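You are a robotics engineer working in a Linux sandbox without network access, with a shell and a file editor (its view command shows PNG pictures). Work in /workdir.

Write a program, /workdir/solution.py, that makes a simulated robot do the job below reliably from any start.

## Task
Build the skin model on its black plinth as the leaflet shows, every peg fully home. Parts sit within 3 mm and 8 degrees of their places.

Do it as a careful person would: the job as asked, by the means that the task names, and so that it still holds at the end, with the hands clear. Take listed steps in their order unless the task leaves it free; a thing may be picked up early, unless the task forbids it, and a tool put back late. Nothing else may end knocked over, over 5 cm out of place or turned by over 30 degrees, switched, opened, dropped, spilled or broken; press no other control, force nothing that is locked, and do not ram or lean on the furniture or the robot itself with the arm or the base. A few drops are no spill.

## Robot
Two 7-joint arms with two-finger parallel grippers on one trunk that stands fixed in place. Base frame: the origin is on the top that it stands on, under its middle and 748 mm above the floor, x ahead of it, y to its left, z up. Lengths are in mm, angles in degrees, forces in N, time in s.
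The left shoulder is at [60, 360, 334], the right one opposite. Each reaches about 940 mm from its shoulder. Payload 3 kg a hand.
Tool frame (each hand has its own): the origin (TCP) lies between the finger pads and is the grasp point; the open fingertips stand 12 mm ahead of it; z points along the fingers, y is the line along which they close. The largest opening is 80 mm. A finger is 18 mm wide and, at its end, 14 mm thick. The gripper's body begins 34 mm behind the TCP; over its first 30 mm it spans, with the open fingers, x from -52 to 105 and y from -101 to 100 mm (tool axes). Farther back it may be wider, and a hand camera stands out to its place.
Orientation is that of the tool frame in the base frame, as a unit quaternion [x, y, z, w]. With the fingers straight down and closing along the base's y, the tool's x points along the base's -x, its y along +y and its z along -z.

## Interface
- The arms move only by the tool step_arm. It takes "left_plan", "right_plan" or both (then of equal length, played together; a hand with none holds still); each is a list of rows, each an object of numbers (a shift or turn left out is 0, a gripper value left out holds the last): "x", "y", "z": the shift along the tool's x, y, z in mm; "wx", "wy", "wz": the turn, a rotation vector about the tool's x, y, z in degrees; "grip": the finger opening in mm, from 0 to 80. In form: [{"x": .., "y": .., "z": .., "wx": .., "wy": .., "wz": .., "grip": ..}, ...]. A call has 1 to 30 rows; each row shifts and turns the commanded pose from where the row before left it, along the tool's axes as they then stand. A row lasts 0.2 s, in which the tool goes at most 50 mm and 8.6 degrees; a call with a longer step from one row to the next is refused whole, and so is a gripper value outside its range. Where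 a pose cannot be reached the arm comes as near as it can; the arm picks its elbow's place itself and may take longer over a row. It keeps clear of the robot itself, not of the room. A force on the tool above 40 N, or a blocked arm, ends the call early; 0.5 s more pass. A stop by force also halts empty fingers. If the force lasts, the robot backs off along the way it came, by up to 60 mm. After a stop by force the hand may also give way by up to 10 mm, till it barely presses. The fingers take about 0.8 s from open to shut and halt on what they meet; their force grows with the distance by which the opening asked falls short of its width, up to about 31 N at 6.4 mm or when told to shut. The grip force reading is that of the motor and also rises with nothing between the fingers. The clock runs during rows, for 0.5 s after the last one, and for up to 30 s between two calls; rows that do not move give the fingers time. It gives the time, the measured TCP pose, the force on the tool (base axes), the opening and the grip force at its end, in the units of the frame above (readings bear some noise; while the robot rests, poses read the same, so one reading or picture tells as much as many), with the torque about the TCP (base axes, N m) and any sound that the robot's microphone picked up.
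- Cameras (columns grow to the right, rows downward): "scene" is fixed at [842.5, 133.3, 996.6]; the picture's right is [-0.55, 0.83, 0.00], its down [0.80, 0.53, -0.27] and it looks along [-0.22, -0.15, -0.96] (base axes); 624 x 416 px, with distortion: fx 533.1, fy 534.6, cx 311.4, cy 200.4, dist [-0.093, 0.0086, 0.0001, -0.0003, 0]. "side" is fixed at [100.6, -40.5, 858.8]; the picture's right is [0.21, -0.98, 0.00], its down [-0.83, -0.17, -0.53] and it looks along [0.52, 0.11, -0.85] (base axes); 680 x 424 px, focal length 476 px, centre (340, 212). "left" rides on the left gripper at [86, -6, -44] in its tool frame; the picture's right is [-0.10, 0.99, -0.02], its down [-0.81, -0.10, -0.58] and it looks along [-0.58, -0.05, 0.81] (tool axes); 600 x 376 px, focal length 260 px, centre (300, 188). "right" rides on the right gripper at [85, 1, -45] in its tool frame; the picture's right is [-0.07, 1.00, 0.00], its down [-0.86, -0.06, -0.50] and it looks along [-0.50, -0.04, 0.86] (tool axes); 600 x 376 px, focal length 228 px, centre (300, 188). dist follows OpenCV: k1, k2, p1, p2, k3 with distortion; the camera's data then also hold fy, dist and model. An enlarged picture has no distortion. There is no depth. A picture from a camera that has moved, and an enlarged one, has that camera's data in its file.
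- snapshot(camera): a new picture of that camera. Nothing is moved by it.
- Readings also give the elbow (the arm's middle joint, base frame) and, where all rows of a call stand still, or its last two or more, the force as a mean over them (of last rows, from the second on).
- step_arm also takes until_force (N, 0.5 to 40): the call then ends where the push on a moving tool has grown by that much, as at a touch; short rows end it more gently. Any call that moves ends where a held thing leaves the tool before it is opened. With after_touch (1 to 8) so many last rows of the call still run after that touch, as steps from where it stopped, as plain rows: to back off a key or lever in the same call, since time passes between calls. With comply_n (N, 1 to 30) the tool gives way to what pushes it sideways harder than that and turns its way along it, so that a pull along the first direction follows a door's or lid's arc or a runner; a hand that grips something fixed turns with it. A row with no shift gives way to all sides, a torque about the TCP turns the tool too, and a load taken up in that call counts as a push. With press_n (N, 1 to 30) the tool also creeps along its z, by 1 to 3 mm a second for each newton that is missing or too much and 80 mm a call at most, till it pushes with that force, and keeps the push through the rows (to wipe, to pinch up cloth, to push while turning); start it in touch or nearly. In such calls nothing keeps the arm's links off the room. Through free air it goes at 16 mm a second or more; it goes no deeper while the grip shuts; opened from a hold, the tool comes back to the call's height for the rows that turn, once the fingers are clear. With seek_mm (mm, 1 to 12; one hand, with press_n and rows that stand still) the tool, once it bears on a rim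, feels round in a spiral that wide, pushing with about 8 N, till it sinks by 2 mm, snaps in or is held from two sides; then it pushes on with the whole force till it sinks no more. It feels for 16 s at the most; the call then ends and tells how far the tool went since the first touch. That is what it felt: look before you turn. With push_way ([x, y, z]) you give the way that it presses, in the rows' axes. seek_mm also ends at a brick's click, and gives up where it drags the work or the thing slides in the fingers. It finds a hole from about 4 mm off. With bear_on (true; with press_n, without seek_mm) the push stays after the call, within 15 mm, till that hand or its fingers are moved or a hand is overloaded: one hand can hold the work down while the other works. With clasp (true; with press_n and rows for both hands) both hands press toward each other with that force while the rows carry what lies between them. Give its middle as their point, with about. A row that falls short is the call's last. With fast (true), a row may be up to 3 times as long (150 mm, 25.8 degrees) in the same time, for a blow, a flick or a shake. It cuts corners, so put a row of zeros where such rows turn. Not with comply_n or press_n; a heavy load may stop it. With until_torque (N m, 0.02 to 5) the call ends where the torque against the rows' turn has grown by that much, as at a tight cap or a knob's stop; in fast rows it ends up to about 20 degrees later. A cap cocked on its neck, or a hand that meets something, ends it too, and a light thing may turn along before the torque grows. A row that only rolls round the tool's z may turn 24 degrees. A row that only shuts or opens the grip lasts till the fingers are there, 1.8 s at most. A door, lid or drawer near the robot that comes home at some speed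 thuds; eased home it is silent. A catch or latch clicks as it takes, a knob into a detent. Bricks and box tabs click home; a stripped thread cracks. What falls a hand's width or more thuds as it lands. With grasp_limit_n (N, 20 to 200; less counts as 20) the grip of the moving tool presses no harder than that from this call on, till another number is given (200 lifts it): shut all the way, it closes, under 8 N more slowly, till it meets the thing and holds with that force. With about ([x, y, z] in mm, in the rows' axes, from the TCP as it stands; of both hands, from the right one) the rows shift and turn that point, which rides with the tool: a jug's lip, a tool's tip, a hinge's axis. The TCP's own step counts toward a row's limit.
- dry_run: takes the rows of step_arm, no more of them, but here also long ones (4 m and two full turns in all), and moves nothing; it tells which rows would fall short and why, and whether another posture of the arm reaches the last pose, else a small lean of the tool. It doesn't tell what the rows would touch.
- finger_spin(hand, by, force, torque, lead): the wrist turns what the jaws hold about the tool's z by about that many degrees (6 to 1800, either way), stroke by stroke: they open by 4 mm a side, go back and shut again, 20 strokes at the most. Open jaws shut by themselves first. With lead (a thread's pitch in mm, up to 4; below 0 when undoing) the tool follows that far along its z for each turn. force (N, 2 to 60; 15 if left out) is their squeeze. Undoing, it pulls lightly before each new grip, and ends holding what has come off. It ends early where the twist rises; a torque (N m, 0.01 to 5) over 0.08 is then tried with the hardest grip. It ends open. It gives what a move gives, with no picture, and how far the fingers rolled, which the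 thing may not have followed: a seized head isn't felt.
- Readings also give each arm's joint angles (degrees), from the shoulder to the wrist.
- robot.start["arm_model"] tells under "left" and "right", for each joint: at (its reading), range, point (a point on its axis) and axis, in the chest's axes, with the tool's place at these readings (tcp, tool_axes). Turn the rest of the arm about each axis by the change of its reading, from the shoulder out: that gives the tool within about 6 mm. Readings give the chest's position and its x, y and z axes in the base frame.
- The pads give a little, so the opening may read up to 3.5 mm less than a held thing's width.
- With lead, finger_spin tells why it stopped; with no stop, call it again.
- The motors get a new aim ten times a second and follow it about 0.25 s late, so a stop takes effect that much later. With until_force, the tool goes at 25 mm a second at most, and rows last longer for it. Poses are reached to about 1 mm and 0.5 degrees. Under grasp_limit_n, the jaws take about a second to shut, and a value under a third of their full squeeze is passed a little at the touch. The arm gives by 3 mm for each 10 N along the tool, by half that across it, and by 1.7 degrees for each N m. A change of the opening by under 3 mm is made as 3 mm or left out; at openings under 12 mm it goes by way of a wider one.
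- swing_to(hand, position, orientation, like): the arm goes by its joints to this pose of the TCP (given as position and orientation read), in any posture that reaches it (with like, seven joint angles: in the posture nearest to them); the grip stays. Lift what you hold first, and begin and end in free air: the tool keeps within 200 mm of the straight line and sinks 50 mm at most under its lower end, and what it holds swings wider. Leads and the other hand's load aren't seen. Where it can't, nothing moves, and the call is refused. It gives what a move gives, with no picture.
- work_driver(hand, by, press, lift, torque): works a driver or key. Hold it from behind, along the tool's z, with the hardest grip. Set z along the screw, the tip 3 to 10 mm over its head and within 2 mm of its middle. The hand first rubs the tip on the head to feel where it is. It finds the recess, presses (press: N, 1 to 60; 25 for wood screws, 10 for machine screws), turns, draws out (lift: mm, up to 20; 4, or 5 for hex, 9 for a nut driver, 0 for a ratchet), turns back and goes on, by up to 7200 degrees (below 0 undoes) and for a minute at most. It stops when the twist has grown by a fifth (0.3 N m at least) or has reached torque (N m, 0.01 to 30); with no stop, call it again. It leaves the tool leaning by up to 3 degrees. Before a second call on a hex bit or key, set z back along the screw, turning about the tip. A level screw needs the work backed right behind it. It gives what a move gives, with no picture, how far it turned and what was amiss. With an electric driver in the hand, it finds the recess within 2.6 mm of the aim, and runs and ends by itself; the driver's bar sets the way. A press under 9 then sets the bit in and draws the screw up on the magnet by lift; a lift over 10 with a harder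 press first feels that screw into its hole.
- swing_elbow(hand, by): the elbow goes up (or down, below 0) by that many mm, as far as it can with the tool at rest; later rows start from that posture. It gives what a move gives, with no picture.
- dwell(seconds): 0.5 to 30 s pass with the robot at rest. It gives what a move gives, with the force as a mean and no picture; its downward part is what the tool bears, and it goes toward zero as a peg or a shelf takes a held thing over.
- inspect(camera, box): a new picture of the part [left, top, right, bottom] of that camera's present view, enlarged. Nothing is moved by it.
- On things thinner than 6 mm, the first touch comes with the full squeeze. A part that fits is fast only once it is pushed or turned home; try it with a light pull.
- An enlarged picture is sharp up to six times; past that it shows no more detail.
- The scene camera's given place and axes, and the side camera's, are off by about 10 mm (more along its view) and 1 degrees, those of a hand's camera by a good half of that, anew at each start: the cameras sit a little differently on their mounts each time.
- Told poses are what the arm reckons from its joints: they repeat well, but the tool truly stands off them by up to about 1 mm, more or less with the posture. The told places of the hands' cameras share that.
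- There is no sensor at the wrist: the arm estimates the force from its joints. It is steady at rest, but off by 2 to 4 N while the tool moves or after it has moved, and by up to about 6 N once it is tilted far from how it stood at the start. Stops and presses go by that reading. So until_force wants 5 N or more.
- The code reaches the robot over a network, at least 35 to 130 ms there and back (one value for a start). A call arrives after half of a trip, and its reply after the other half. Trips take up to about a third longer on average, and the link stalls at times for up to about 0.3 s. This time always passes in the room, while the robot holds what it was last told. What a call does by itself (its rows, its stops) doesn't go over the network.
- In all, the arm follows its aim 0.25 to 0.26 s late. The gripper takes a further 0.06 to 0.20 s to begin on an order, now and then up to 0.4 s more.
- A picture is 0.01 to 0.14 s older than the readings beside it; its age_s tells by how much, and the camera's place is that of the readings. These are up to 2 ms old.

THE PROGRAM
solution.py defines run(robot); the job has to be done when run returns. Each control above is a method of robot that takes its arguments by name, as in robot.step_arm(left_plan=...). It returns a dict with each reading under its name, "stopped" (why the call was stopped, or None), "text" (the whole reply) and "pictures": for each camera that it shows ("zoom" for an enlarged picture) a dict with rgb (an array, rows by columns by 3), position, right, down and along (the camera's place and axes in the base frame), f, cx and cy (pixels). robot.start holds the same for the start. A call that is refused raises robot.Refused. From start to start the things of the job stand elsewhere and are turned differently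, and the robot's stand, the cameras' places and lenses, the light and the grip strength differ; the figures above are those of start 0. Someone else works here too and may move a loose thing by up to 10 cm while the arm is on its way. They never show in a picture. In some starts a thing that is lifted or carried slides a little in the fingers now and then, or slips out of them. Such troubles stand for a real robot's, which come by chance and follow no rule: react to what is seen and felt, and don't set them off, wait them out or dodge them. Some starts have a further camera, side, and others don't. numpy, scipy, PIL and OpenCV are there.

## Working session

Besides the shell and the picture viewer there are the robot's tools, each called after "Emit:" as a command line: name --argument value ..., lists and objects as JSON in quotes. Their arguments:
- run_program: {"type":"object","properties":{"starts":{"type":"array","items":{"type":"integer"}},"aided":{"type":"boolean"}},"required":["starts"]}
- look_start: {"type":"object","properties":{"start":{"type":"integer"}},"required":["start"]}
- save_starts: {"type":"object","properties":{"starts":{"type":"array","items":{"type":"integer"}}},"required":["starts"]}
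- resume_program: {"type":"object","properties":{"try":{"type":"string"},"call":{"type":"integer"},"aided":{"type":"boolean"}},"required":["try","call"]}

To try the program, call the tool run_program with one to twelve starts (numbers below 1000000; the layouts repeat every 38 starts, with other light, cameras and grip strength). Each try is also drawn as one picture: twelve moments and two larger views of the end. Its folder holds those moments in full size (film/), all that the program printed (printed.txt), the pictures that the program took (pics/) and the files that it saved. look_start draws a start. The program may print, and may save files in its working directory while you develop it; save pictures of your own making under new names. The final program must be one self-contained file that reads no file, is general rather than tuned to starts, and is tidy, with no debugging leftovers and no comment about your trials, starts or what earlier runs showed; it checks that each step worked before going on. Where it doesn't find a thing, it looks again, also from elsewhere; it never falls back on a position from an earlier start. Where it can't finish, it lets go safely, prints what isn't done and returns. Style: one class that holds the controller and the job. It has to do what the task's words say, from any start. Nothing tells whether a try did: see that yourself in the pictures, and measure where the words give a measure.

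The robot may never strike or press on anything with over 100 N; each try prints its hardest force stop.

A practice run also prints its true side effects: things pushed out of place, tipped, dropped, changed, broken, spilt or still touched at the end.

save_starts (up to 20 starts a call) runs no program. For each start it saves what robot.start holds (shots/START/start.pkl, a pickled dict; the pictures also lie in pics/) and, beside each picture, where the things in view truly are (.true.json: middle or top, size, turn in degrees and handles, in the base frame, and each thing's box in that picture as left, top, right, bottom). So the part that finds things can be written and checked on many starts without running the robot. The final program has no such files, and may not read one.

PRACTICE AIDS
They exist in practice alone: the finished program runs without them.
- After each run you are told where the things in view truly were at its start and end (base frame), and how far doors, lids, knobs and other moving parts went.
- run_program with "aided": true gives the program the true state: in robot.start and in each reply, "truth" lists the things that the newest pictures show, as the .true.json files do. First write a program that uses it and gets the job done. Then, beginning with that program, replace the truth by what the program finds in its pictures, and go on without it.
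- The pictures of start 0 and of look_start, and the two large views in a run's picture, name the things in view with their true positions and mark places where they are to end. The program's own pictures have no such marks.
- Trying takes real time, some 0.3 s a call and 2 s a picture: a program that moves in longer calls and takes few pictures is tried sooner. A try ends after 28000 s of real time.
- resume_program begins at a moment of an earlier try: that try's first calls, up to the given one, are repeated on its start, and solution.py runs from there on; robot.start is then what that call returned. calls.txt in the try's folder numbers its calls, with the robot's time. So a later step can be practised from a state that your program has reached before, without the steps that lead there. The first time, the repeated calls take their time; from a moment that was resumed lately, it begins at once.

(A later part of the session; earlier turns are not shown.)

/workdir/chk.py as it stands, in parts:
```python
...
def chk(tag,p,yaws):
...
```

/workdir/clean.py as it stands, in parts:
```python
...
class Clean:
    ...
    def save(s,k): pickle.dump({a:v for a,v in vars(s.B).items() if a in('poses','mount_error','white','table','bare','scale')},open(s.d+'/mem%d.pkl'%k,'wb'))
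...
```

Emit:
run_program --starts '[700020,300000,700000,800000,900000]'

```text
start 700020: the program ran to its end; ended at 957 s after 706 calls; force stops 0; side effects: none; picture: runs/038_start700020/film.png
truly, at the start (base frame, mm): fat layer middle [601.0, -267.0, 20.0], turned 142.0 degrees; dermis block middle [527.0, -152.0, 37.0], turned -19.0 degrees; epidermis layer middle [404.0, 45.0, 15.0], turned 93.0 degrees; horny layer middle [332.0, 119.0, 4.0], turned -83.0 degrees; artery loop middle [622.0, 170.0, 38.0], turned 29.0 degrees; vein loop middle [603.0, 401.0, 30.0], turned 147.0 degrees; sweat gland middle [650.0, 234.0, 37.0], turned 166.0 degrees; nerve ending middle [525.0, 240.0, 32.0], turned -73.0 degrees; hair follicle middle [329.0, 330.0, 34.0], turned 108.0 degrees; oil gland middle [525.0, 358.0, 11.0], turned -63.0 degrees; hair shaft middle [405.0, 238.0, 51.0], turned 95.0 degrees; model plinth middle [545.0, 57.0, 16.0], turned 95.0 degrees; skin model board middle [507.0, 54.0, 17.0], turned 95.0 degrees; red lead middle [360.0, 561.0, -1.0]; blue lead middle [276.0, 577.0, -1.0]
truly, at the end (base frame, mm): fat layer middle [545.0, 57.0, 38.0], turned 95.0 degrees; dermis block middle [531.0, 56.0, 81.0], turned 95.0 degrees; epidermis layer middle [531.0, 57.0, 117.0], turned 95.0 degrees; horny layer middle [535.0, 18.0, 129.0], turned 95.0 degrees; artery loop middle [566.0, -32.0, 71.0], turned 94.0 degrees; vein loop middle [562.0, 16.0, 71.0], turned 95.0 degrees; sweat gland middle [555.0, 111.0, 77.0], turned 152.0 degrees; nerve ending middle [551.0, 152.0, 65.0], turned -83.0 degrees; hair follicle middle [558.0, 66.0, 74.0], turned 9.0 degrees; oil gland middle [558.0, 66.0, 89.0], turned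 -121.0 degrees; hair shaft middle [558.0, 66.0, 128.0], turned 101.0 degrees; black plug middle [363.0, -560.0, 3.0], turned -55.0 degrees; red lead middle [360.0, 561.0, -1.0]; yellow lead middle [420.0, -497.0, -1.0]; black plug middle [328.0, -566.0, 3.0], turned -15.0 degrees; yellow plug middle [444.0, -619.0, 3.0], turned -144.0 degrees
truly, parts that move: teal mailer left front ear turns from 90 (shut) to 0 (open) degrees: -0 at the start, -0 to -0 on the way, -0 at the end; teal mailer front wall turns from 90 (shut) to 0 (open) degrees: 0 at the start, 0 to 0 on the way, 0 at the end
Looking again, as the horny layer does not go home.
The skin model is built.

start 300000: the program ran to its end; ended at 1688 s after 922 calls; force stops 0; side effects: none; picture: runs/038_start300000/film.png
truly, at the start (base frame, mm): fat layer middle [528.0, -353.0, 25.0], turned 44.0 degrees; dermis block middle [477.0, -212.0, 41.0], turned 180.0 degrees; epidermis layer middle [451.0, -9.0, 19.0], turned -84.0 degrees; horny layer middle [343.0, 117.0, 7.0], turned -101.0 degrees; artery loop middle [543.0, 221.0, 42.0], turned 95.0 degrees; vein loop middle [543.0, 163.0, 42.0], turned -83.0 degrees; sweat gland middle [569.0, 184.0, 49.0], turned -23.0 degrees; nerve ending middle [490.0, 206.0, 36.0], turned 82.0 degrees; hair follicle middle [421.0, 322.0, 38.0], turned -58.0 degrees; oil gland middle [355.0, 274.0, 6.0], turned -120.0 degrees; hair shaft middle [432.0, 185.0, 55.0], turned -129.0 degrees; model plinth middle [544.0, -23.0, 20.0], turned 85.0 degrees; skin model board middle [504.0, -20.0, 21.0], turned 85.0 degrees; red lead middle [416.0, 494.0, 2.0]; red plug middle [488.0, 570.0, 6.0], turned -35.0 degrees; blue lead middle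 [359.0, 548.0, 2.0]
truly, at the end (base frame, mm): fat layer middle [544.0, -23.0, 43.0], turned 85.0 degrees; dermis block middle [530.0, -23.0, 86.0], turned 85.0 degrees; epidermis layer middle [530.0, -23.0, 124.0], turned 85.0 degrees; horny layer middle [527.0, -62.0, 137.0], turned 85.0 degrees; artery loop middle [550.0, -119.0, 76.0], turned 85.0 degrees; vein loop middle [555.0, -69.0, 76.0], turned -95.0 degrees; sweat gland middle [563.0, 30.0, 82.0], turned -53.0 degrees; nerve ending middle [566.0, 72.0, 70.0], turned 58.0 degrees; hair follicle middle [559.0, -16.0, 79.0], turned 110.0 degrees; oil gland middle [559.0, -16.0, 95.0], turned -171.0 degrees; hair shaft middle [558.0, -16.0, 136.0], turned -106.0 degrees; yellow plug middle [406.0, -596.0, 6.0], turned 179.0 degrees; red lead middle [418.0, 517.0, 2.0]; blue lead middle [356.0, 549.0, 2.0]; yellow lead middle [358.0, -501.0, 2.0]; yellow plug middle [351.0, -626.0, 6.0], turned -144.0 degrees
Looking again, as the epidermis layer slipped out of the fingers.
Looking again, as the oil gland slipped out of the fingers.
The skin model is built.

start 700000: the program ran to its end; ended at 821 s after 584 calls; force stops 0; side effects: none; picture: runs/038_start700000/film.png
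truly, at the start (base frame, mm): fat layer middle [505.0, -289.0, 20.0], turned 43.0 degrees; dermis block middle [506.0, -141.0, 35.0], turned -179.0 degrees; epidermis layer middle [415.0, 42.0, 15.0], turned -85.0 degrees; horny layer middle [472.0, 45.0, 12.0], turned -87.0 degrees; artery loop middle [525.0, 252.0, 37.0], turned 105.0 degrees; vein loop middle [649.0, 335.0, 29.0], turned -80.0 degrees; sweat gland middle [595.0, 244.0, 43.0], turned -14.0 degrees; nerve ending middle [633.0, 234.0, 31.0], turned 124.0 degrees; hair follicle middle [321.0, 306.0, 33.0], turned -72.0 degrees; oil gland middle [553.0, 373.0, 3.0], turned 15.0 degrees; hair shaft middle [424.0, 214.0, 49.0], turned -82.0 degrees; model plinth middle [555.0, 36.0, 16.0], turned 93.0 degrees; skin model board middle [518.0, 34.0, 17.0], turned 93.0 degrees; red lead middle [382.0, 544.0, 0.0]
truly, at the end (base frame, mm): fat layer middle [556.0, 36.0, 37.0], turned 93.0 degrees; dermis block middle [542.0, 35.0, 78.0], turned 93.0 degrees; epidermis layer middle [542.0, 35.0, 113.0], turned 93.0 degrees; horny layer middle [545.0, -2.0, 125.0], turned 93.0 degrees; artery loop middle [574.0, -51.0, 68.0], turned 94.0 degrees; vein loop middle [571.0, -5.0, 68.0], turned -86.0 degrees; sweat gland middle [566.0, 88.0, 74.0], turned -22.0 degrees; nerve ending middle [563.0, 128.0, 63.0], turned 109.0 degrees; hair follicle middle [569.0, 44.0, 72.0], turned 164.0 degrees; oil gland middle [569.0, 44.0, 86.0], turned -32.0 degrees; hair shaft middle [569.0, 44.0, 124.0], turned -117.0 degrees; black plug middle [380.0, -542.0, 3.0], turned 145.0 degrees; black plug middle [351.0, -556.0, 3.0], turned -31.0 degrees; red lead middle [382.0, 544.0, 0.0]; yellow lead middle [453.0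, -509.0, 0.0]; yellow plug middle [424.0, -628.0, 3.0], turned -171.0 degrees
Looking again, as the oil gland is no longer where it was.
The skin model is built.

start 800000: the program ran to its end; ended at 797 s after 594 calls; force stops 0; side effects: none; picture: runs/038_start800000/film.png
truly, at the start (base frame, mm): fat layer middle [471.0, -224.0, 24.0], turned 9.0 degrees; dermis block middle [462.0, -148.0, 39.0], turned 2.0 degrees; epidermis layer middle [340.0, -7.0, 19.0], turned 100.0 degrees; horny layer middle [395.0, 69.0, 15.0], turned -71.0 degrees; artery loop middle [405.0, 212.0, 41.0], turned 129.0 degrees; vein loop middle [353.0, 413.0, 33.0], turned 83.0 degrees; sweat gland middle [515.0, 274.0, 47.0], turned 145.0 degrees; nerve ending middle [517.0, 205.0, 35.0], turned 50.0 degrees; hair follicle middle [559.0, 290.0, 44.0], turned 119.0 degrees; oil gland middle [549.0, 342.0, 14.0], turned 120.0 degrees; hair shaft middle [355.0, 227.0, 53.0], turned -104.0 degrees; model plinth middle [486.0, 46.0, 20.0], turned 93.0 degrees; red lead middle [319.0, 556.0, 3.0]; skin model board middle [449.0, 44.0, 21.0], turned 93.0 degrees; blue lead middle [260.0, 612.0, 4.0]; red plug middle [290.0, 660.0, 7.0], turned -13.0 degrees
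truly, at the end (base frame, mm): fat layer middle [487.0, 46.0, 41.0], turned 93.0 degrees; dermis block middle [473.0, 45.0, 82.0], turned 93.0 degrees; epidermis layer middle [473.0, 45.0, 118.0], turned 93.0 degrees; horny layer middle [475.0, 7.0, 130.0], turned 93.0 degrees; artery loop middle [505.0, -42.0, 72.0], turned 93.0 degrees; vein loop middle [502.0, 5.0, 72.0], turned 93.0 degrees; sweat gland middle [497.0, 98.0, 79.0], turned 110.0 degrees; nerve ending middle [495.0, 139.0, 67.0], turned 34.0 degrees; hair follicle middle [500.0, 54.0, 76.0], turned 71.0 degrees; oil gland middle [499.0, 54.0, 91.0], turned 66.0 degrees; hair shaft middle [500.0, 55.0, 129.0], turned -132.0 degrees; yellow plug middle [393.0, -611.0, 7.0], turned -171.0 degrees; yellow lead middle [434.0, -491.0, 3.0]; black lead middle [328.0, -519.0, 4.0]; yellow plug middle [469.0, -594.0, 7.0], turned 174.0 degrees; red lead middle [319.0, 556.0, 3.0]
The skin model is built.

start 900000: the program ran to its end; ended at 1025 s after 701 calls; force stops 0; side effects: none; picture: runs/038_start900000/film.png
truly, at the start (base frame, mm): fat layer middle [605.0, -221.0, 23.0], turned -117.0 degrees; dermis block middle [545.0, -99.0, 39.0], turned -154.0 degrees; epidermis layer middle [383.0, 38.0, 18.0], turned 89.0 degrees; horny layer middle [474.0, 108.0, 14.0], turned 101.0 degrees; artery loop middle [640.0, 26.0, 41.0], turned -45.0 degrees; vein loop middle [564.0, 492.0, 3.0], turned -26.0 degrees; sweat gland middle [522.0, 411.0, 47.0], turned -70.0 degrees; nerve ending middle [523.0, 315.0, 35.0], turned -42.0 degrees; hair follicle middle [595.0, 320.0, 44.0], turned -73.0 degrees; oil gland middle [319.0, 350.0, 5.0], turned 180.0 degrees;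 hair shaft middle [411.0, 286.0, 53.0], turned 95.0 degrees; model plinth middle [556.0, 103.0, 19.0], turned 95.0 degrees; skin model board middle [517.0, 100.0, 20.0], turned 95.0 degrees; skin model leaflet middle [202.0, 13.0, 131.0], turned 105.0 degrees; blue lead middle [257.0, 540.0, 1.0]; red lead middle [427.0, 623.0, 1.0]
truly, at the end (base frame, mm): fat layer middle [556.0, 104.0, 41.0], turned 95.0 degrees; dermis block middle [542.0, 103.0, 84.0], turned 95.0 degrees; epidermis layer middle [542.0, 103.0, 121.0], turned 95.0 degrees; horny layer middle [546.0, 63.0, 134.0], turned 95.0 degrees; artery loop middle [579.0, 13.0, 74.0], turned -85.0 degrees; vein loop middle [574.0, 61.0, 74.0], turned 96.0 degrees; sweat gland middle [565.0, 159.0, 80.0], turned -117.0 degrees; nerve ending middle [562.0, 201.0, 68.0], turned -72.0 degrees; hair follicle middle [570.0, 113.0, 77.0], turned -112.0 degrees; oil gland middle [570.0, 114.0, 93.0], turned 69.0 degrees; hair shaft middle [570.0, 114.0, 133.0], turned 47.0 degrees; black plug middle [463.0, -570.0, 5.0], turned -126.0 degrees; black lead middle [379.0, -483.0, 1.0]; yellow lead middle [435.0, -474.0, 3.0]; black plug middle [318.0, -586.0, 5.0], turned -49.0 degrees; yellow plug middle [501.0, -548.0, 5.0], turned -137.0 degrees
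Looking again, as the horny layer slipped out of the fingers.
Looking again, as the horny layer is no longer where it was.
The skin model is built.
```

```bash
cd /workdir && md5sum solution.py core.py && wc -l solution.py && pgrep -af python | head
```

```text
4dfbb67c1d68b29e85be7ad601ccd27b  solution.py
4dfbb67c1d68b29e85be7ad601ccd27b  core.py
2095 solution.py
```

Emit:
run_program --starts '[555555,666666,777777,888888,999999]'

```text
start 555555: the program ran to its end; ended at 793 s after 558 calls; force stops 0; side effects: none; picture: runs/039_start555555/film.png
truly, at the start (base frame, mm): fat layer middle [506.0, -367.0, 24.0], turned 178.0 degrees; dermis block middle [472.0, -304.0, 40.0], turned -3.0 degrees; epidermis layer middle [388.0, 46.0, 18.0], turned 91.0 degrees; horny layer middle [440.0, -108.0, 15.0], turned 95.0 degrees; artery loop middle [681.0, 84.0, 34.0], turned -23.0 degrees; vein loop middle [403.0, 202.0, 41.0], turned -45.0 degrees; sweat gland middle [430.0, 150.0, 48.0], turned 27.0 degrees; nerve ending middle [668.0, 124.0, 28.0], turned 22.0 degrees; hair follicle middle [458.0, 23.0, 45.0], turned 62.0 degrees; oil gland middle [624.0, 280.0, 6.0], turned 48.0 degrees; model plinth middle [553.0, -88.0, 19.0], turned 90.0 degrees; skin model board middle [513.0, -88.0, 20.0], turned 90.0 degrees
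truly, at the end (base frame, mm): fat layer middle [553.0, -88.0, 42.0], turned 89.0 degrees; dermis block middle [538.0, -88.0, 85.0], turned 89.0 degrees; epidermis layer middle [539.0, -88.0, 123.0], turned 89.0 degrees; horny layer middle [538.0, -127.0, 135.0], turned 90.0 degrees; artery loop middle [566.0, -182.0, 75.0], turned -91.0 degrees; vein loop middle [566.0, -132.0, 75.0], turned -90.0 degrees; sweat gland middle [568.0, -34.0, 81.0], turned 48.0 degrees; nerve ending middle [568.0, 8.0, 69.0], turned 7.0 degrees; hair follicle middle [567.0, -80.0, 79.0], turned 25.0 degrees; oil gland middle [567.0, -81.0, 94.0], turned -12.0 degrees; hair shaft middle [567.0, -81.0, 134.0], turned -27.0 degrees; red plug middle [391.0, 535.0, 5.0], turned -51.0 degrees; red plug middle [435.0, 535.0, 5.0], turned -54.0 degrees; blue plug middle [356.0, 527.0, 5.0], turned -160.0 degrees; blue plug middle [296.0, 551.0, 5.0], turned -26.0 degrees; red lead middle [412.0, 430.0, 2.0]
The skin model is built.

start 666666: the program ran to its end; ended at 870 s after 635 calls; force stops 0; side effects: none; picture: runs/039_start666666/film.png
truly, at the start (base frame, mm): fat layer middle [575.0, -365.0, 18.0], turned -48.0 degrees; dermis block middle [533.0, -209.0, 33.0], turned 5.0 degrees; epidermis layer middle [349.0, -143.0, 4.0], turned -89.0 degrees; horny layer middle [450.0, 12.0, 9.0], turned 75.0 degrees; artery loop middle [590.0, 269.0, 35.0], turned -165.0 degrees; vein loop middle [641.0, -8.0, 35.0], turned -79.0 degrees; sweat gland middle [575.0, 159.0, 43.0], turned 138.0 degrees; nerve ending middle [613.0, 160.0, 29.0], turned 135.0 degrees; hair follicle middle [539.0, 333.0, 31.0], turned 6.0 degrees; oil gland middle [490.0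, 340.0, 0.0], turned 9.0 degrees; hair shaft middle [400.0, 130.0, 47.0], turned 165.0 degrees; model plinth middle [557.0, -46.0, 13.0], turned 93.0 degrees; skin model board middle [518.0, -49.0, 14.0], turned 93.0 degrees; red lead middle [386.0, 463.0, -4.0]; blue lead middle [299.0, 470.0, -4.0]
truly, at the end (base frame, mm): fat layer middle [557.0, -46.0, 35.0], turned 93.0 degrees; dermis block middle [543.0, -47.0, 78.0], turned 93.0 degrees; epidermis layer middle [543.0, -47.0, 115.0], turned 93.0 degrees; horny layer middle [546.0, -86.0, 127.0], turned 93.0 degrees; artery loop middle [576.0, -137.0, 68.0], turned 93.0 degrees; vein loop middle [573.0, -89.0, 68.0], turned -88.0 degrees; sweat gland middle [568.0, 8.0, 74.0], turned 119.0 degrees; nerve ending middle [566.0, 50.0, 62.0], turned 116.0 degrees; hair follicle middle [571.0, -38.0, 71.0], turned -63.0 degrees; oil gland middle [571.0, -38.0, 87.0], turned -7.0 degrees; hair shaft middle [570.0, -38.0, 126.0], turned 154.0 degrees; red plug middle [402.0, 569.0, -1.0], turned -51.0 degrees; red plug middle [358.0, 567.0, -1.0], turned -40.0 degrees; red lead middle [386.0, 463.0, -4.0]; yellow lead middle [463.0, -592.0, -4.0]; blue plug middle [316.0, 589.0, -1.0], turned -149.0 degrees
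Looking again, as the horny layer is no longer where it was.
The skin model is built.

start 777777: the program ran to its end; ended at 1738 s after 1069 calls; force stops 0; side effects: none; picture: runs/039_start777777/film.png
truly, at the start (base frame, mm): fat layer middle [564.0, -406.0, 14.0], turned -85.0 degrees; dermis block middle [558.0, -209.0, 32.0], turned -16.0 degrees; epidermis layer middle [426.0, 6.0, 10.0], turned 96.0 degrees; horny layer middle [350.0, 99.0, -1.0], turned 94.0 degrees; artery loop middle [497.0, 170.0, 33.0], turned 11.0 degrees; vein loop middle [633.0, 274.0, 33.0], turned -101.0 degrees; sweat gland middle [645.0, 104.0, 40.0], turned -6.0 degrees; nerve ending middle [628.0, 172.0, 28.0], turned 71.0 degrees; hair follicle middle [611.0, 329.0, 29.0], turned 3.0 degrees; oil gland middle [362.0, 323.0, -3.0], turned -24.0 degrees; hair shaft middle [444.0, 146.0, 45.0], turned -144.0 degrees; model plinth middle [569.0, -34.0, 11.0], turned 94.0 degrees; skin model board middle [529.0, -37.0, 12.0], turned 94.0 degrees; red lead middle [423.0, 441.0, -6.0]; skin model leaflet middle [234.0, -80.0, 123.0], turned 94.0 degrees; blue lead middle [294.0, 457.0, -7.0]
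truly, at the end (base frame, mm): fat layer middle [569.0, -34.0, 34.0], turned 94.0 degrees; dermis block middle [555.0, -35.0, 78.0], turned 94.0 degrees; epidermis layer middle [555.0, -35.0, 115.0], turned 94.0 degrees; horny layer middle [558.0, -74.0, 128.0], turned 93.0 degrees; artery loop middle [590.0, -127.0, 67.0], turned -86.0 degrees; vein loop middle [586.0, -78.0, 67.0], turned -87.0 degrees; sweat gland middle [580.0, 21.0, 74.0], turned -24.0 degrees; nerve ending middle [577.0, 64.0, 61.0], turned 53.0 degrees; hair follicle middle [583.0, -26.0, 71.0], turned -60.0 degrees; oil gland middle [583.0, -26.0, 87.0], turned -103.0 degrees; hair shaft middle [583.0, -26.0, 127.0], turned -106.0 degrees; red plug middle [438.0, 542.0, -3.0], turned 21.0 degrees; red plug middle [360.0, 536.0, -3.0], turned -131.0 degrees; black lead middle [370.0, -599.0, -7.0]; yellow lead middle [468.0, -538.0, -7.0]; blue plug middle [315.0, 559.0, -3.0], turned -15.0 degrees
Looking again, as the artery loop slipped out of the fingers.
Looking again, as the artery loop slipped out of the fingers.
Looking again, as the artery loop slipped out of the fingers.
Looking again, as the dermis block is no longer where it was.
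The skin model is built.

start 888888: the program ran to its end; ended at 741 s after 524 calls; force stops 0; side effects: none; picture: runs/039_start888888/film.png
truly, at the start (base frame, mm): fat layer middle [585.0, -330.0, 22.0], turned 138.0 degrees; dermis block middle [507.0, -215.0, 37.0], turned 171.0 degrees; epidermis layer middle [415.0, 5.0, 16.0], turned -100.0 degrees; horny layer middle [466.0, -38.0, 12.0], turned -88.0 degrees; artery loop middle [655.0, 233.0, 39.0], turned 73.0 degrees; vein loop middle [455.0, 363.0, 31.0], turned -31.0 degrees; sweat gland middle [574.0, 140.0, 45.0], turned 1.0 degrees; nerve ending middle [486.0, 112.0, 33.0], turned -117.0 degrees; hair follicle middle [460.0, 302.0, 42.0], turned 177.0 degrees; oil gland middle [376.0, 367.0, 3.0], turned 46.0 degrees; hair shaft middle [444.0, 181.0, 51.0], turned 87.0 degrees; red lead middle [441.0, 504.0, -1.0]; red plug middle [467.0, 608.0, 3.0], turned -51.0 degrees; model plinth middle [562.0, -19.0, 17.0], turned 87.0 degrees; blue lead middle [331.0, 505.0, -1.0]; skin model board middle [523.0, -17.0, 18.0], turned 87.0 degrees
truly, at the end (base frame, mm): fat layer middle [562.0, -19.0, 39.0], turned 87.0 degrees; dermis block middle [548.0, -18.0, 82.0], turned 87.0 degrees; epidermis layer middle [548.0, -18.0, 119.0], turned 87.0 degrees; horny layer middle [547.0, -56.0, 131.0], turned 87.0 degrees; artery loop middle [571.0, -112.0, 72.0], turned 87.0 degrees; vein loop middle [574.0, -63.0, 72.0], turned -93.0 degrees; sweat gland middle [579.0, 34.0, 78.0], turned -21.0 degrees; nerve ending middle [580.0, 76.0, 66.0], turned -138.0 degrees; hair follicle middle [576.0, -12.0, 75.0], turned 125.0 degrees; oil gland middle [576.0, -11.0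, 91.0], turned 68.0 degrees; hair shaft middle [575.0, -12.0, 130.0], turned 58.0 degrees; blue plug middle [390.0, 585.0, 3.0], turned -26.0 degrees; red lead middle [441.0, 504.0, -1.0]; red plug middle [423.0, 610.0, 3.0], turned -59.0 degrees; yellow lead middle [345.0, -572.0, 0.0]; black plug middle [335.0, -592.0, 3.0], turned 17.0 degrees
The skin model is built.

start 999999: the program ran to its end; ended at 1112 s after 775 calls; force stops 0; side effects: none; picture: runs/039_start999999/film.png
truly, at the start (base frame, mm): fat layer middle [628.0, -263.0, 22.0], turned 24.0 degrees; dermis block middle [561.0, -151.0, 37.0], turned 169.0 degrees; epidermis layer middle [398.0, 53.0, 15.0], turned -99.0 degrees; horny layer middle [496.0, 31.0, 13.0], turned -76.0 degrees; artery loop middle [680.0, -54.0, 39.0], turned 173.0 degrees; vein loop middle [547.0, 403.0, 31.0], turned -72.0 degrees; sweat gland middle [565.0, 223.0, 45.0], turned 86.0 degrees; nerve ending middle [660.0, 180.0, 33.0], turned 5.0 degrees; hair follicle middle [391.0, 298.0, 34.0], turned -178.0 degrees; oil gland middle [459.0, 416.0, 4.0], turned -101.0 degrees; hair shaft middle [470.0, 215.0, 50.0], turned 35.0 degrees; model plinth middle [588.0, 53.0, 17.0], turned 91.0 degrees; skin model board middle [550.0, 53.0, 18.0], turned 91.0 degrees; skin model leaflet middle [229.0, 20.0, 130.0], turned 89.0 degrees; black lead middle [402.0, -440.0, 0.0]; yellow lead middle [518.0, -489.0, 4.0]
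truly, at the end (base frame, mm): fat layer middle [589.0, 53.0, 39.0], turned 91.0 degrees; dermis block middle [575.0, 52.0, 81.0], turned 91.0 degrees; epidermis layer middle [575.0, 52.0, 117.0], turned 91.0 degrees; horny layer middle [576.0, 14.0, 129.0], turned 91.0 degrees; artery loop middle [604.0, -37.0, 71.0], turned 91.0 degrees; vein loop middle [603.0, 10.0, 71.0], turned -89.0 degrees; sweat gland middle [601.0, 105.0, 77.0], turned 64.0 degrees; nerve ending middle [601.0, 146.0, 65.0], turned -4.0 degrees; hair follicle middle [602.0, 61.0, 74.0], turned 109.0 degrees; oil gland middle [602.0, 61.0, 89.0], turned -76.0 degrees; hair shaft middle [603.0, 61.0, 128.0], turned -8.0 degrees; black plug middle [429.0, -551.0, 4.0], turned -20.0 degrees; red lead middle [436.0, 568.0, 0.0]; black plug middle [318.0, -520.0, 4.0], turned 141.0 degrees; blue plug middle [373.0, 649.0, 4.0], turned -33.0 degrees; black lead middle [402.0, -440.0, 0.0]
Looking again, as the epidermis layer is no longer where it was.
Looking again, as the fat layer slipped out of the fingers.
Looking again, as the dermis block slipped out of the fingers.
The skin model is built.
```

```bash
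cd /workdir && cat chk.py && ls runs | tail -12 && ls runs/039_start777777 runs/038_start300000
```

```text
import numpy as np, sys
# order: fat dermis epi horny artery vein sweat nerve follicle oil hair ; then yaws of first six
NOM=np.array([(0,0,0),(0,15,44),(0,15,82),(-40,15,94.5),(-95,-14,33.5),(-45,-14,33.5),(55,-14,40),(98,-14,27.5),(8,-14,37),(8,-14,53),(8,-14,93.5)])
def chk(tag,p,yaws):
    p=np.array(p,float).reshape(-1,3); best=None
    for y in np.arange(yaws[0]-1,yaws[0]+1.01,.05):
        c,s=np.cos(np.radians(y)),np.sin(np.radians(y)); R=np.array([[c,-s,0],[s,c,0],[0,0,1]])
        q=(p-p[0])@R; sc=(q[:,0]@NOM[:,0])/(NOM[:,0]@NOM[:,0]); e=q-sc*NOM
        if best is None or (e**2).sum()<best[0]: best=((e**2).sum(),sc,e)
    d=[abs((a-yaws[0]+180)%360-180) for a in yaws[:4]]+[abs((a-yaws[0]+90)%180-90) for a in yaws[4:]]
    print(tag,'scale %.3f'%best[1],'max side %.1f'%np.hypot(*best[2][:,:2].T).max(),'z %.1f..%.1f'%(best[2][:,2].min(),best[2][:,2].max()),'turn',max(d))
037_start333333
037_start444444
038_start300000
038_start700000
038_start700020
038_start800000
038_start900000
039_start555555
039_start666666
039_start777777
039_start888888
039_start999999
runs/038_start300000:
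calls.txt
film
film.png
pics
printed.txt
solution.py

runs/039_start777777:
calls.txt
film
film.png
pics
printed.txt
solution.py
```

View /workdir/runs/039_start777777/film.png

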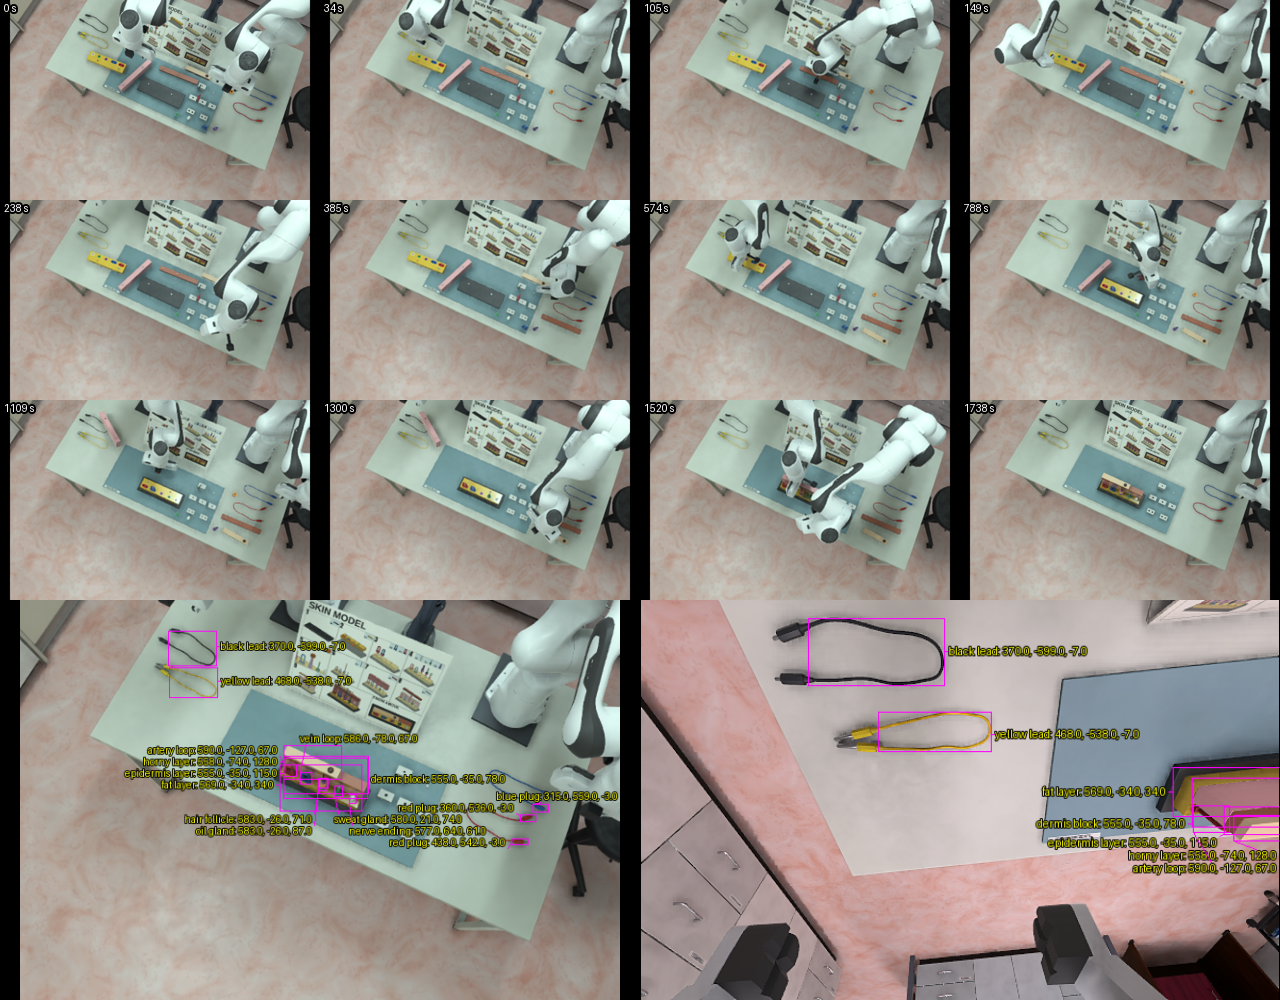

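View /workdir/runs/039_start555555/film.png

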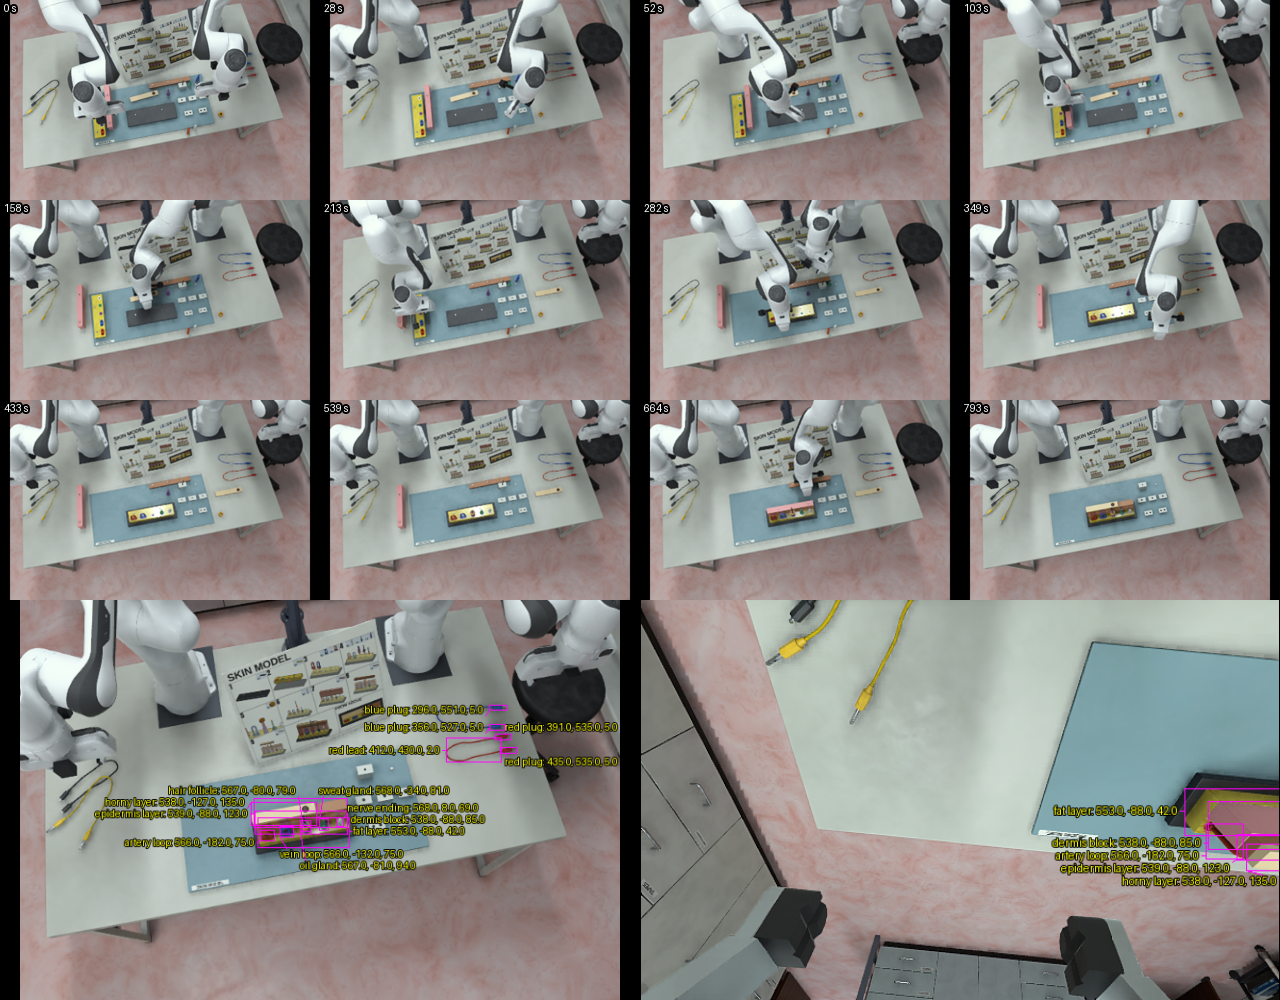

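```bash
cd /workdir && cat > a.py <<'E'
from chk import chk
chk('555555',[553,-88,42, 538,-88,85, 539,-88,123, 538,-127,135, 566,-182,75, 566,-132,75, 568,-34,81, 568,8,69, 567,-80,79, 567,-81,94, 567,-81,134],[89,89,89,90,-91,-90])
chk('666666',[557,-46,35, 543,-47,78, 543,-47,115, 546,-86,127, 576,-137,68, 573,-89,68, 568,8,74, 566,50,62, 571,-38,71, 571,-38,87, 570,-38,126],[93,93,93,93,93,-88])
chk('777777',[569,-34,34, 555,-35,78, 555,-35,115, 558,-74,128, 590,-127,67, 586,-78,67, 580,21,74, 577,64,61, 583,-26,71, 583,-26,87, 583,-26,127],[94,94,94,93,-86,-87])
chk('888888',[562,-19,39, 548,-18,82, 548,-18,119, 547,-56,131, 571,-112,72, 574,-63,72, 579,34,78, 580,76,66, 576,-12,75, 576,-11,91, 575,-12,130],[87,87,87,87,87,-93])
chk('999999',[589,53,39, 575,52,81, 575,52,117, 576,14,129, 604,-37,71, 603,10,71, 601,105,77, 601,146,65, 602,61,74, 602,61,89, 603,61,128],[91,91,91,91,91,-89])
E
python3 a.py
md5sum solution.py runs/038_*/solution.py runs/039_*/solution.py
for d in runs/038_* runs/039_*; do echo "== $d"; cat $d/printed.txt; grep -ci thud $d/calls.txt; done; head -c 900 runs/039_start777777/calls.txt
```

```text
555555 scale 0.983 max side 0.8 z -0.3..0.6 turn 1
666666 scale 0.971 max side 1.5 z 0.0..0.5 turn 1
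777777 scale 0.990 max side 1.3 z -0.2..0.5 turn 1
888888 scale 0.973 max side 1.8 z 0.0..0.5 turn 0
999999 scale 0.950 max side 0.9 z -0.3..0.2 turn 0
4dfbb67c1d68b29e85be7ad601ccd27b  solution.py
4dfbb67c1d68b29e85be7ad601ccd27b  runs/038_start300000/solution.py
4dfbb67c1d68b29e85be7ad601ccd27b  runs/038_start700000/solution.py
4dfbb67c1d68b29e85be7ad601ccd27b  runs/038_start700020/solution.py
4dfbb67c1d68b29e85be7ad601ccd27b  runs/038_start800000/solution.py
4dfbb67c1d68b29e85be7ad601ccd27b  runs/038_start900000/solution.py
4dfbb67c1d68b29e85be7ad601ccd27b  runs/039_start555555/solution.py
4dfbb67c1d68b29e85be7ad601ccd27b  runs/039_start666666/solution.py
4dfbb67c1d68b29e85be7ad601ccd27b  runs/039_start777777/solution.py
4dfbb67c1d68b29e85be7ad601ccd27b  runs/039_start888888/solution.py
4dfbb67c1d68b29e85be7ad601ccd27b  runs/039_start999999/solution.py
== runs/038_start300000
Looking again, as the epidermis layer slipped out of the fingers.
Looking again, as the oil gland slipped out of the fingers.
The skin model is built.
0
== runs/038_start700000
Looking again, as the oil gland is no longer where it was.
The skin model is built.
0
== runs/038_start700020
Looking again, as the horny layer does not go home.
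The skin model is built.
0
== runs/038_start800000
The skin model is built.
0
== runs/038_start900000
Looking again, as the horny layer slipped out of the fingers.
Looking again, as the horny layer is no longer where it was.
The skin model is built.
0
== runs/039_start555555
The skin model is built.
0
== runs/039_start666666
Looking again, as the horny layer is no longer where it was.
The skin model is built.
0
== runs/039_start777777
Looking again, as the artery loop slipped out of the fingers.
Looking again, as the artery loop slipped out of the fingers.
Looking again, as the artery loop slipped out of the fingers.
Looking again, as the dermis block is no longer where it was.
The skin model is built.
0
== runs/039_start888888
The skin model is built.
0
== runs/039_start999999
Looking again, as the epidermis layer is no longer where it was.
Looking again, as the fat layer slipped out of the fingers.
Looking again, as the dermis block slipped out of the fingers.
The skin model is built.
0
1 0.1 s snapshot
2 0.2 s inspect
3 0.4 s snapshot
4 0.5 s inspect
5 3.3 s swing_to
6 5.2 s swing_to
7 7.7 s swing_to
8 7.8 s snapshot
9 10.7 s swing_to
10 10.9 s snapshot
11 14.6 s swing_to
12 14.7 s snapshot
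13 16.4 s swing_to
14 16.6 s snapshot
15 19.0 s swing_to
16 19.1 s snapshot
17 23.2 s swing_to
18 23.3 s snapshot
19 26.5 s swing_to
20 26.6 s snapshot
21 28.4 s swing_to
22 28.6 s snapshot
23 31.6 s swing_to
24 34.0 s swing_to
25 34.1 s snapshot
26 37.1 s swing_to
27 37.2 s snapshot
28 40.8 s swing_to
29 40.9 s snapshot
30 43.3 s swing_to
31 43.4 s snapshot
32 44.9 s swing_to
33 45.0 s snapshot
34 48.4 s swing_to
35 48.5 s snapshot
36 52.3 s swing_to
37 52.4 s snapshot
38 54.4 s swing_to
39 54.5 s snapshot
40 57.5 s swing_to
41 91.0 s swing_to
42 91.2 s snapshot
43 92.8 s step_arm
44 94.3 s step_arm
45 99.6 s step_arm
46 100.4 s step_arm
47 101.3 s step_arm
48 102.1 s step_arm
49 1
```

```bash
cd /workdir && ls runs/039_start666666/film && python3 - <<'E'
from PIL import Image
import glob
ims=[Image.open(d+'/film.png').crop((0,600,640,1000)) for d in ['runs/039_start666666','runs/039_start888888','runs/039_start999999']]
o=Image.new('RGB',(1280,800))
for i,m in enumerate(ims): o.paste(m,((i%2)*640,(i//2)*400))
o.save('/tmp/ends39.png')
E
grep -nE "open\(|imwrite|\.save\(|truth|pickle|np\.load" solution.py | head
```

```text
00_0s.png
01_27s.png
02_52s.png
03_117s.png
04_171s.png
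05_218s.png
06_290s.png
07_361s.png
08_450s.png
09_585s.png
10_727s.png
11_870s.png
```

View /tmp/ends39.png

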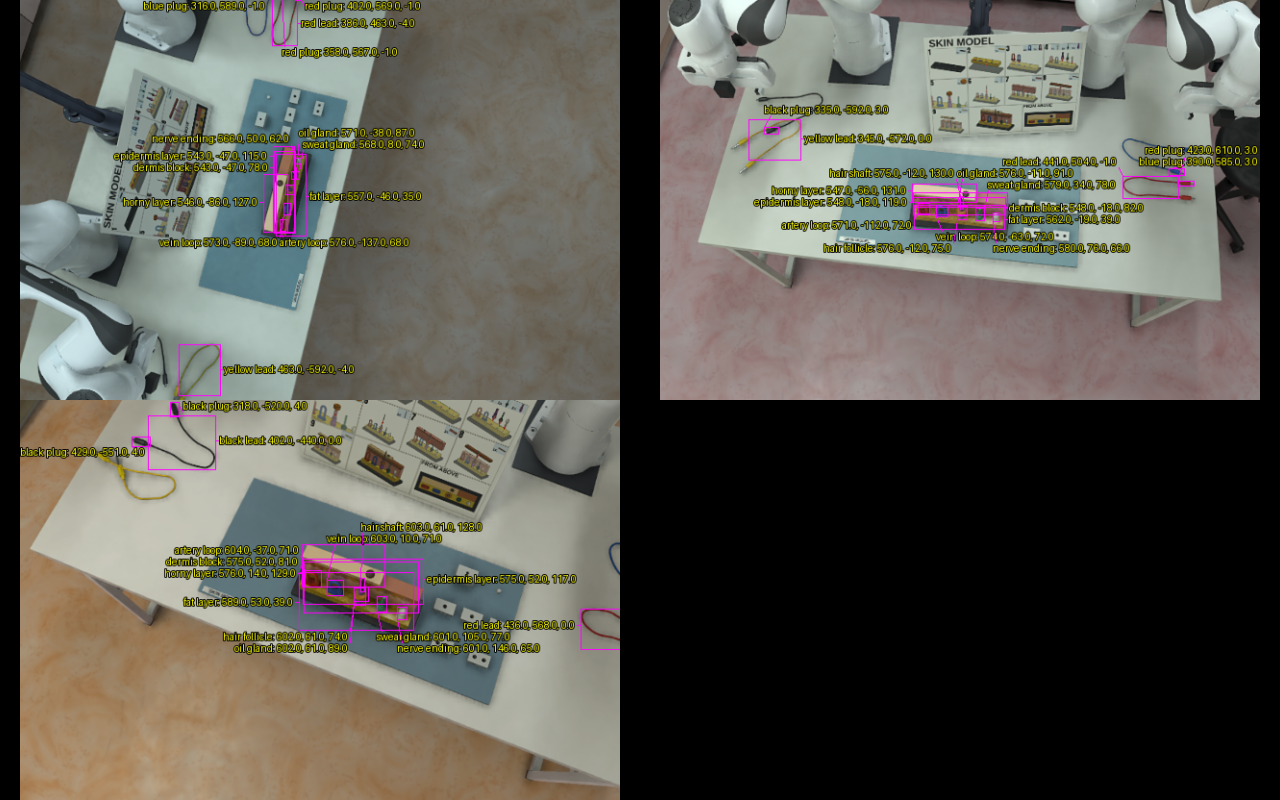

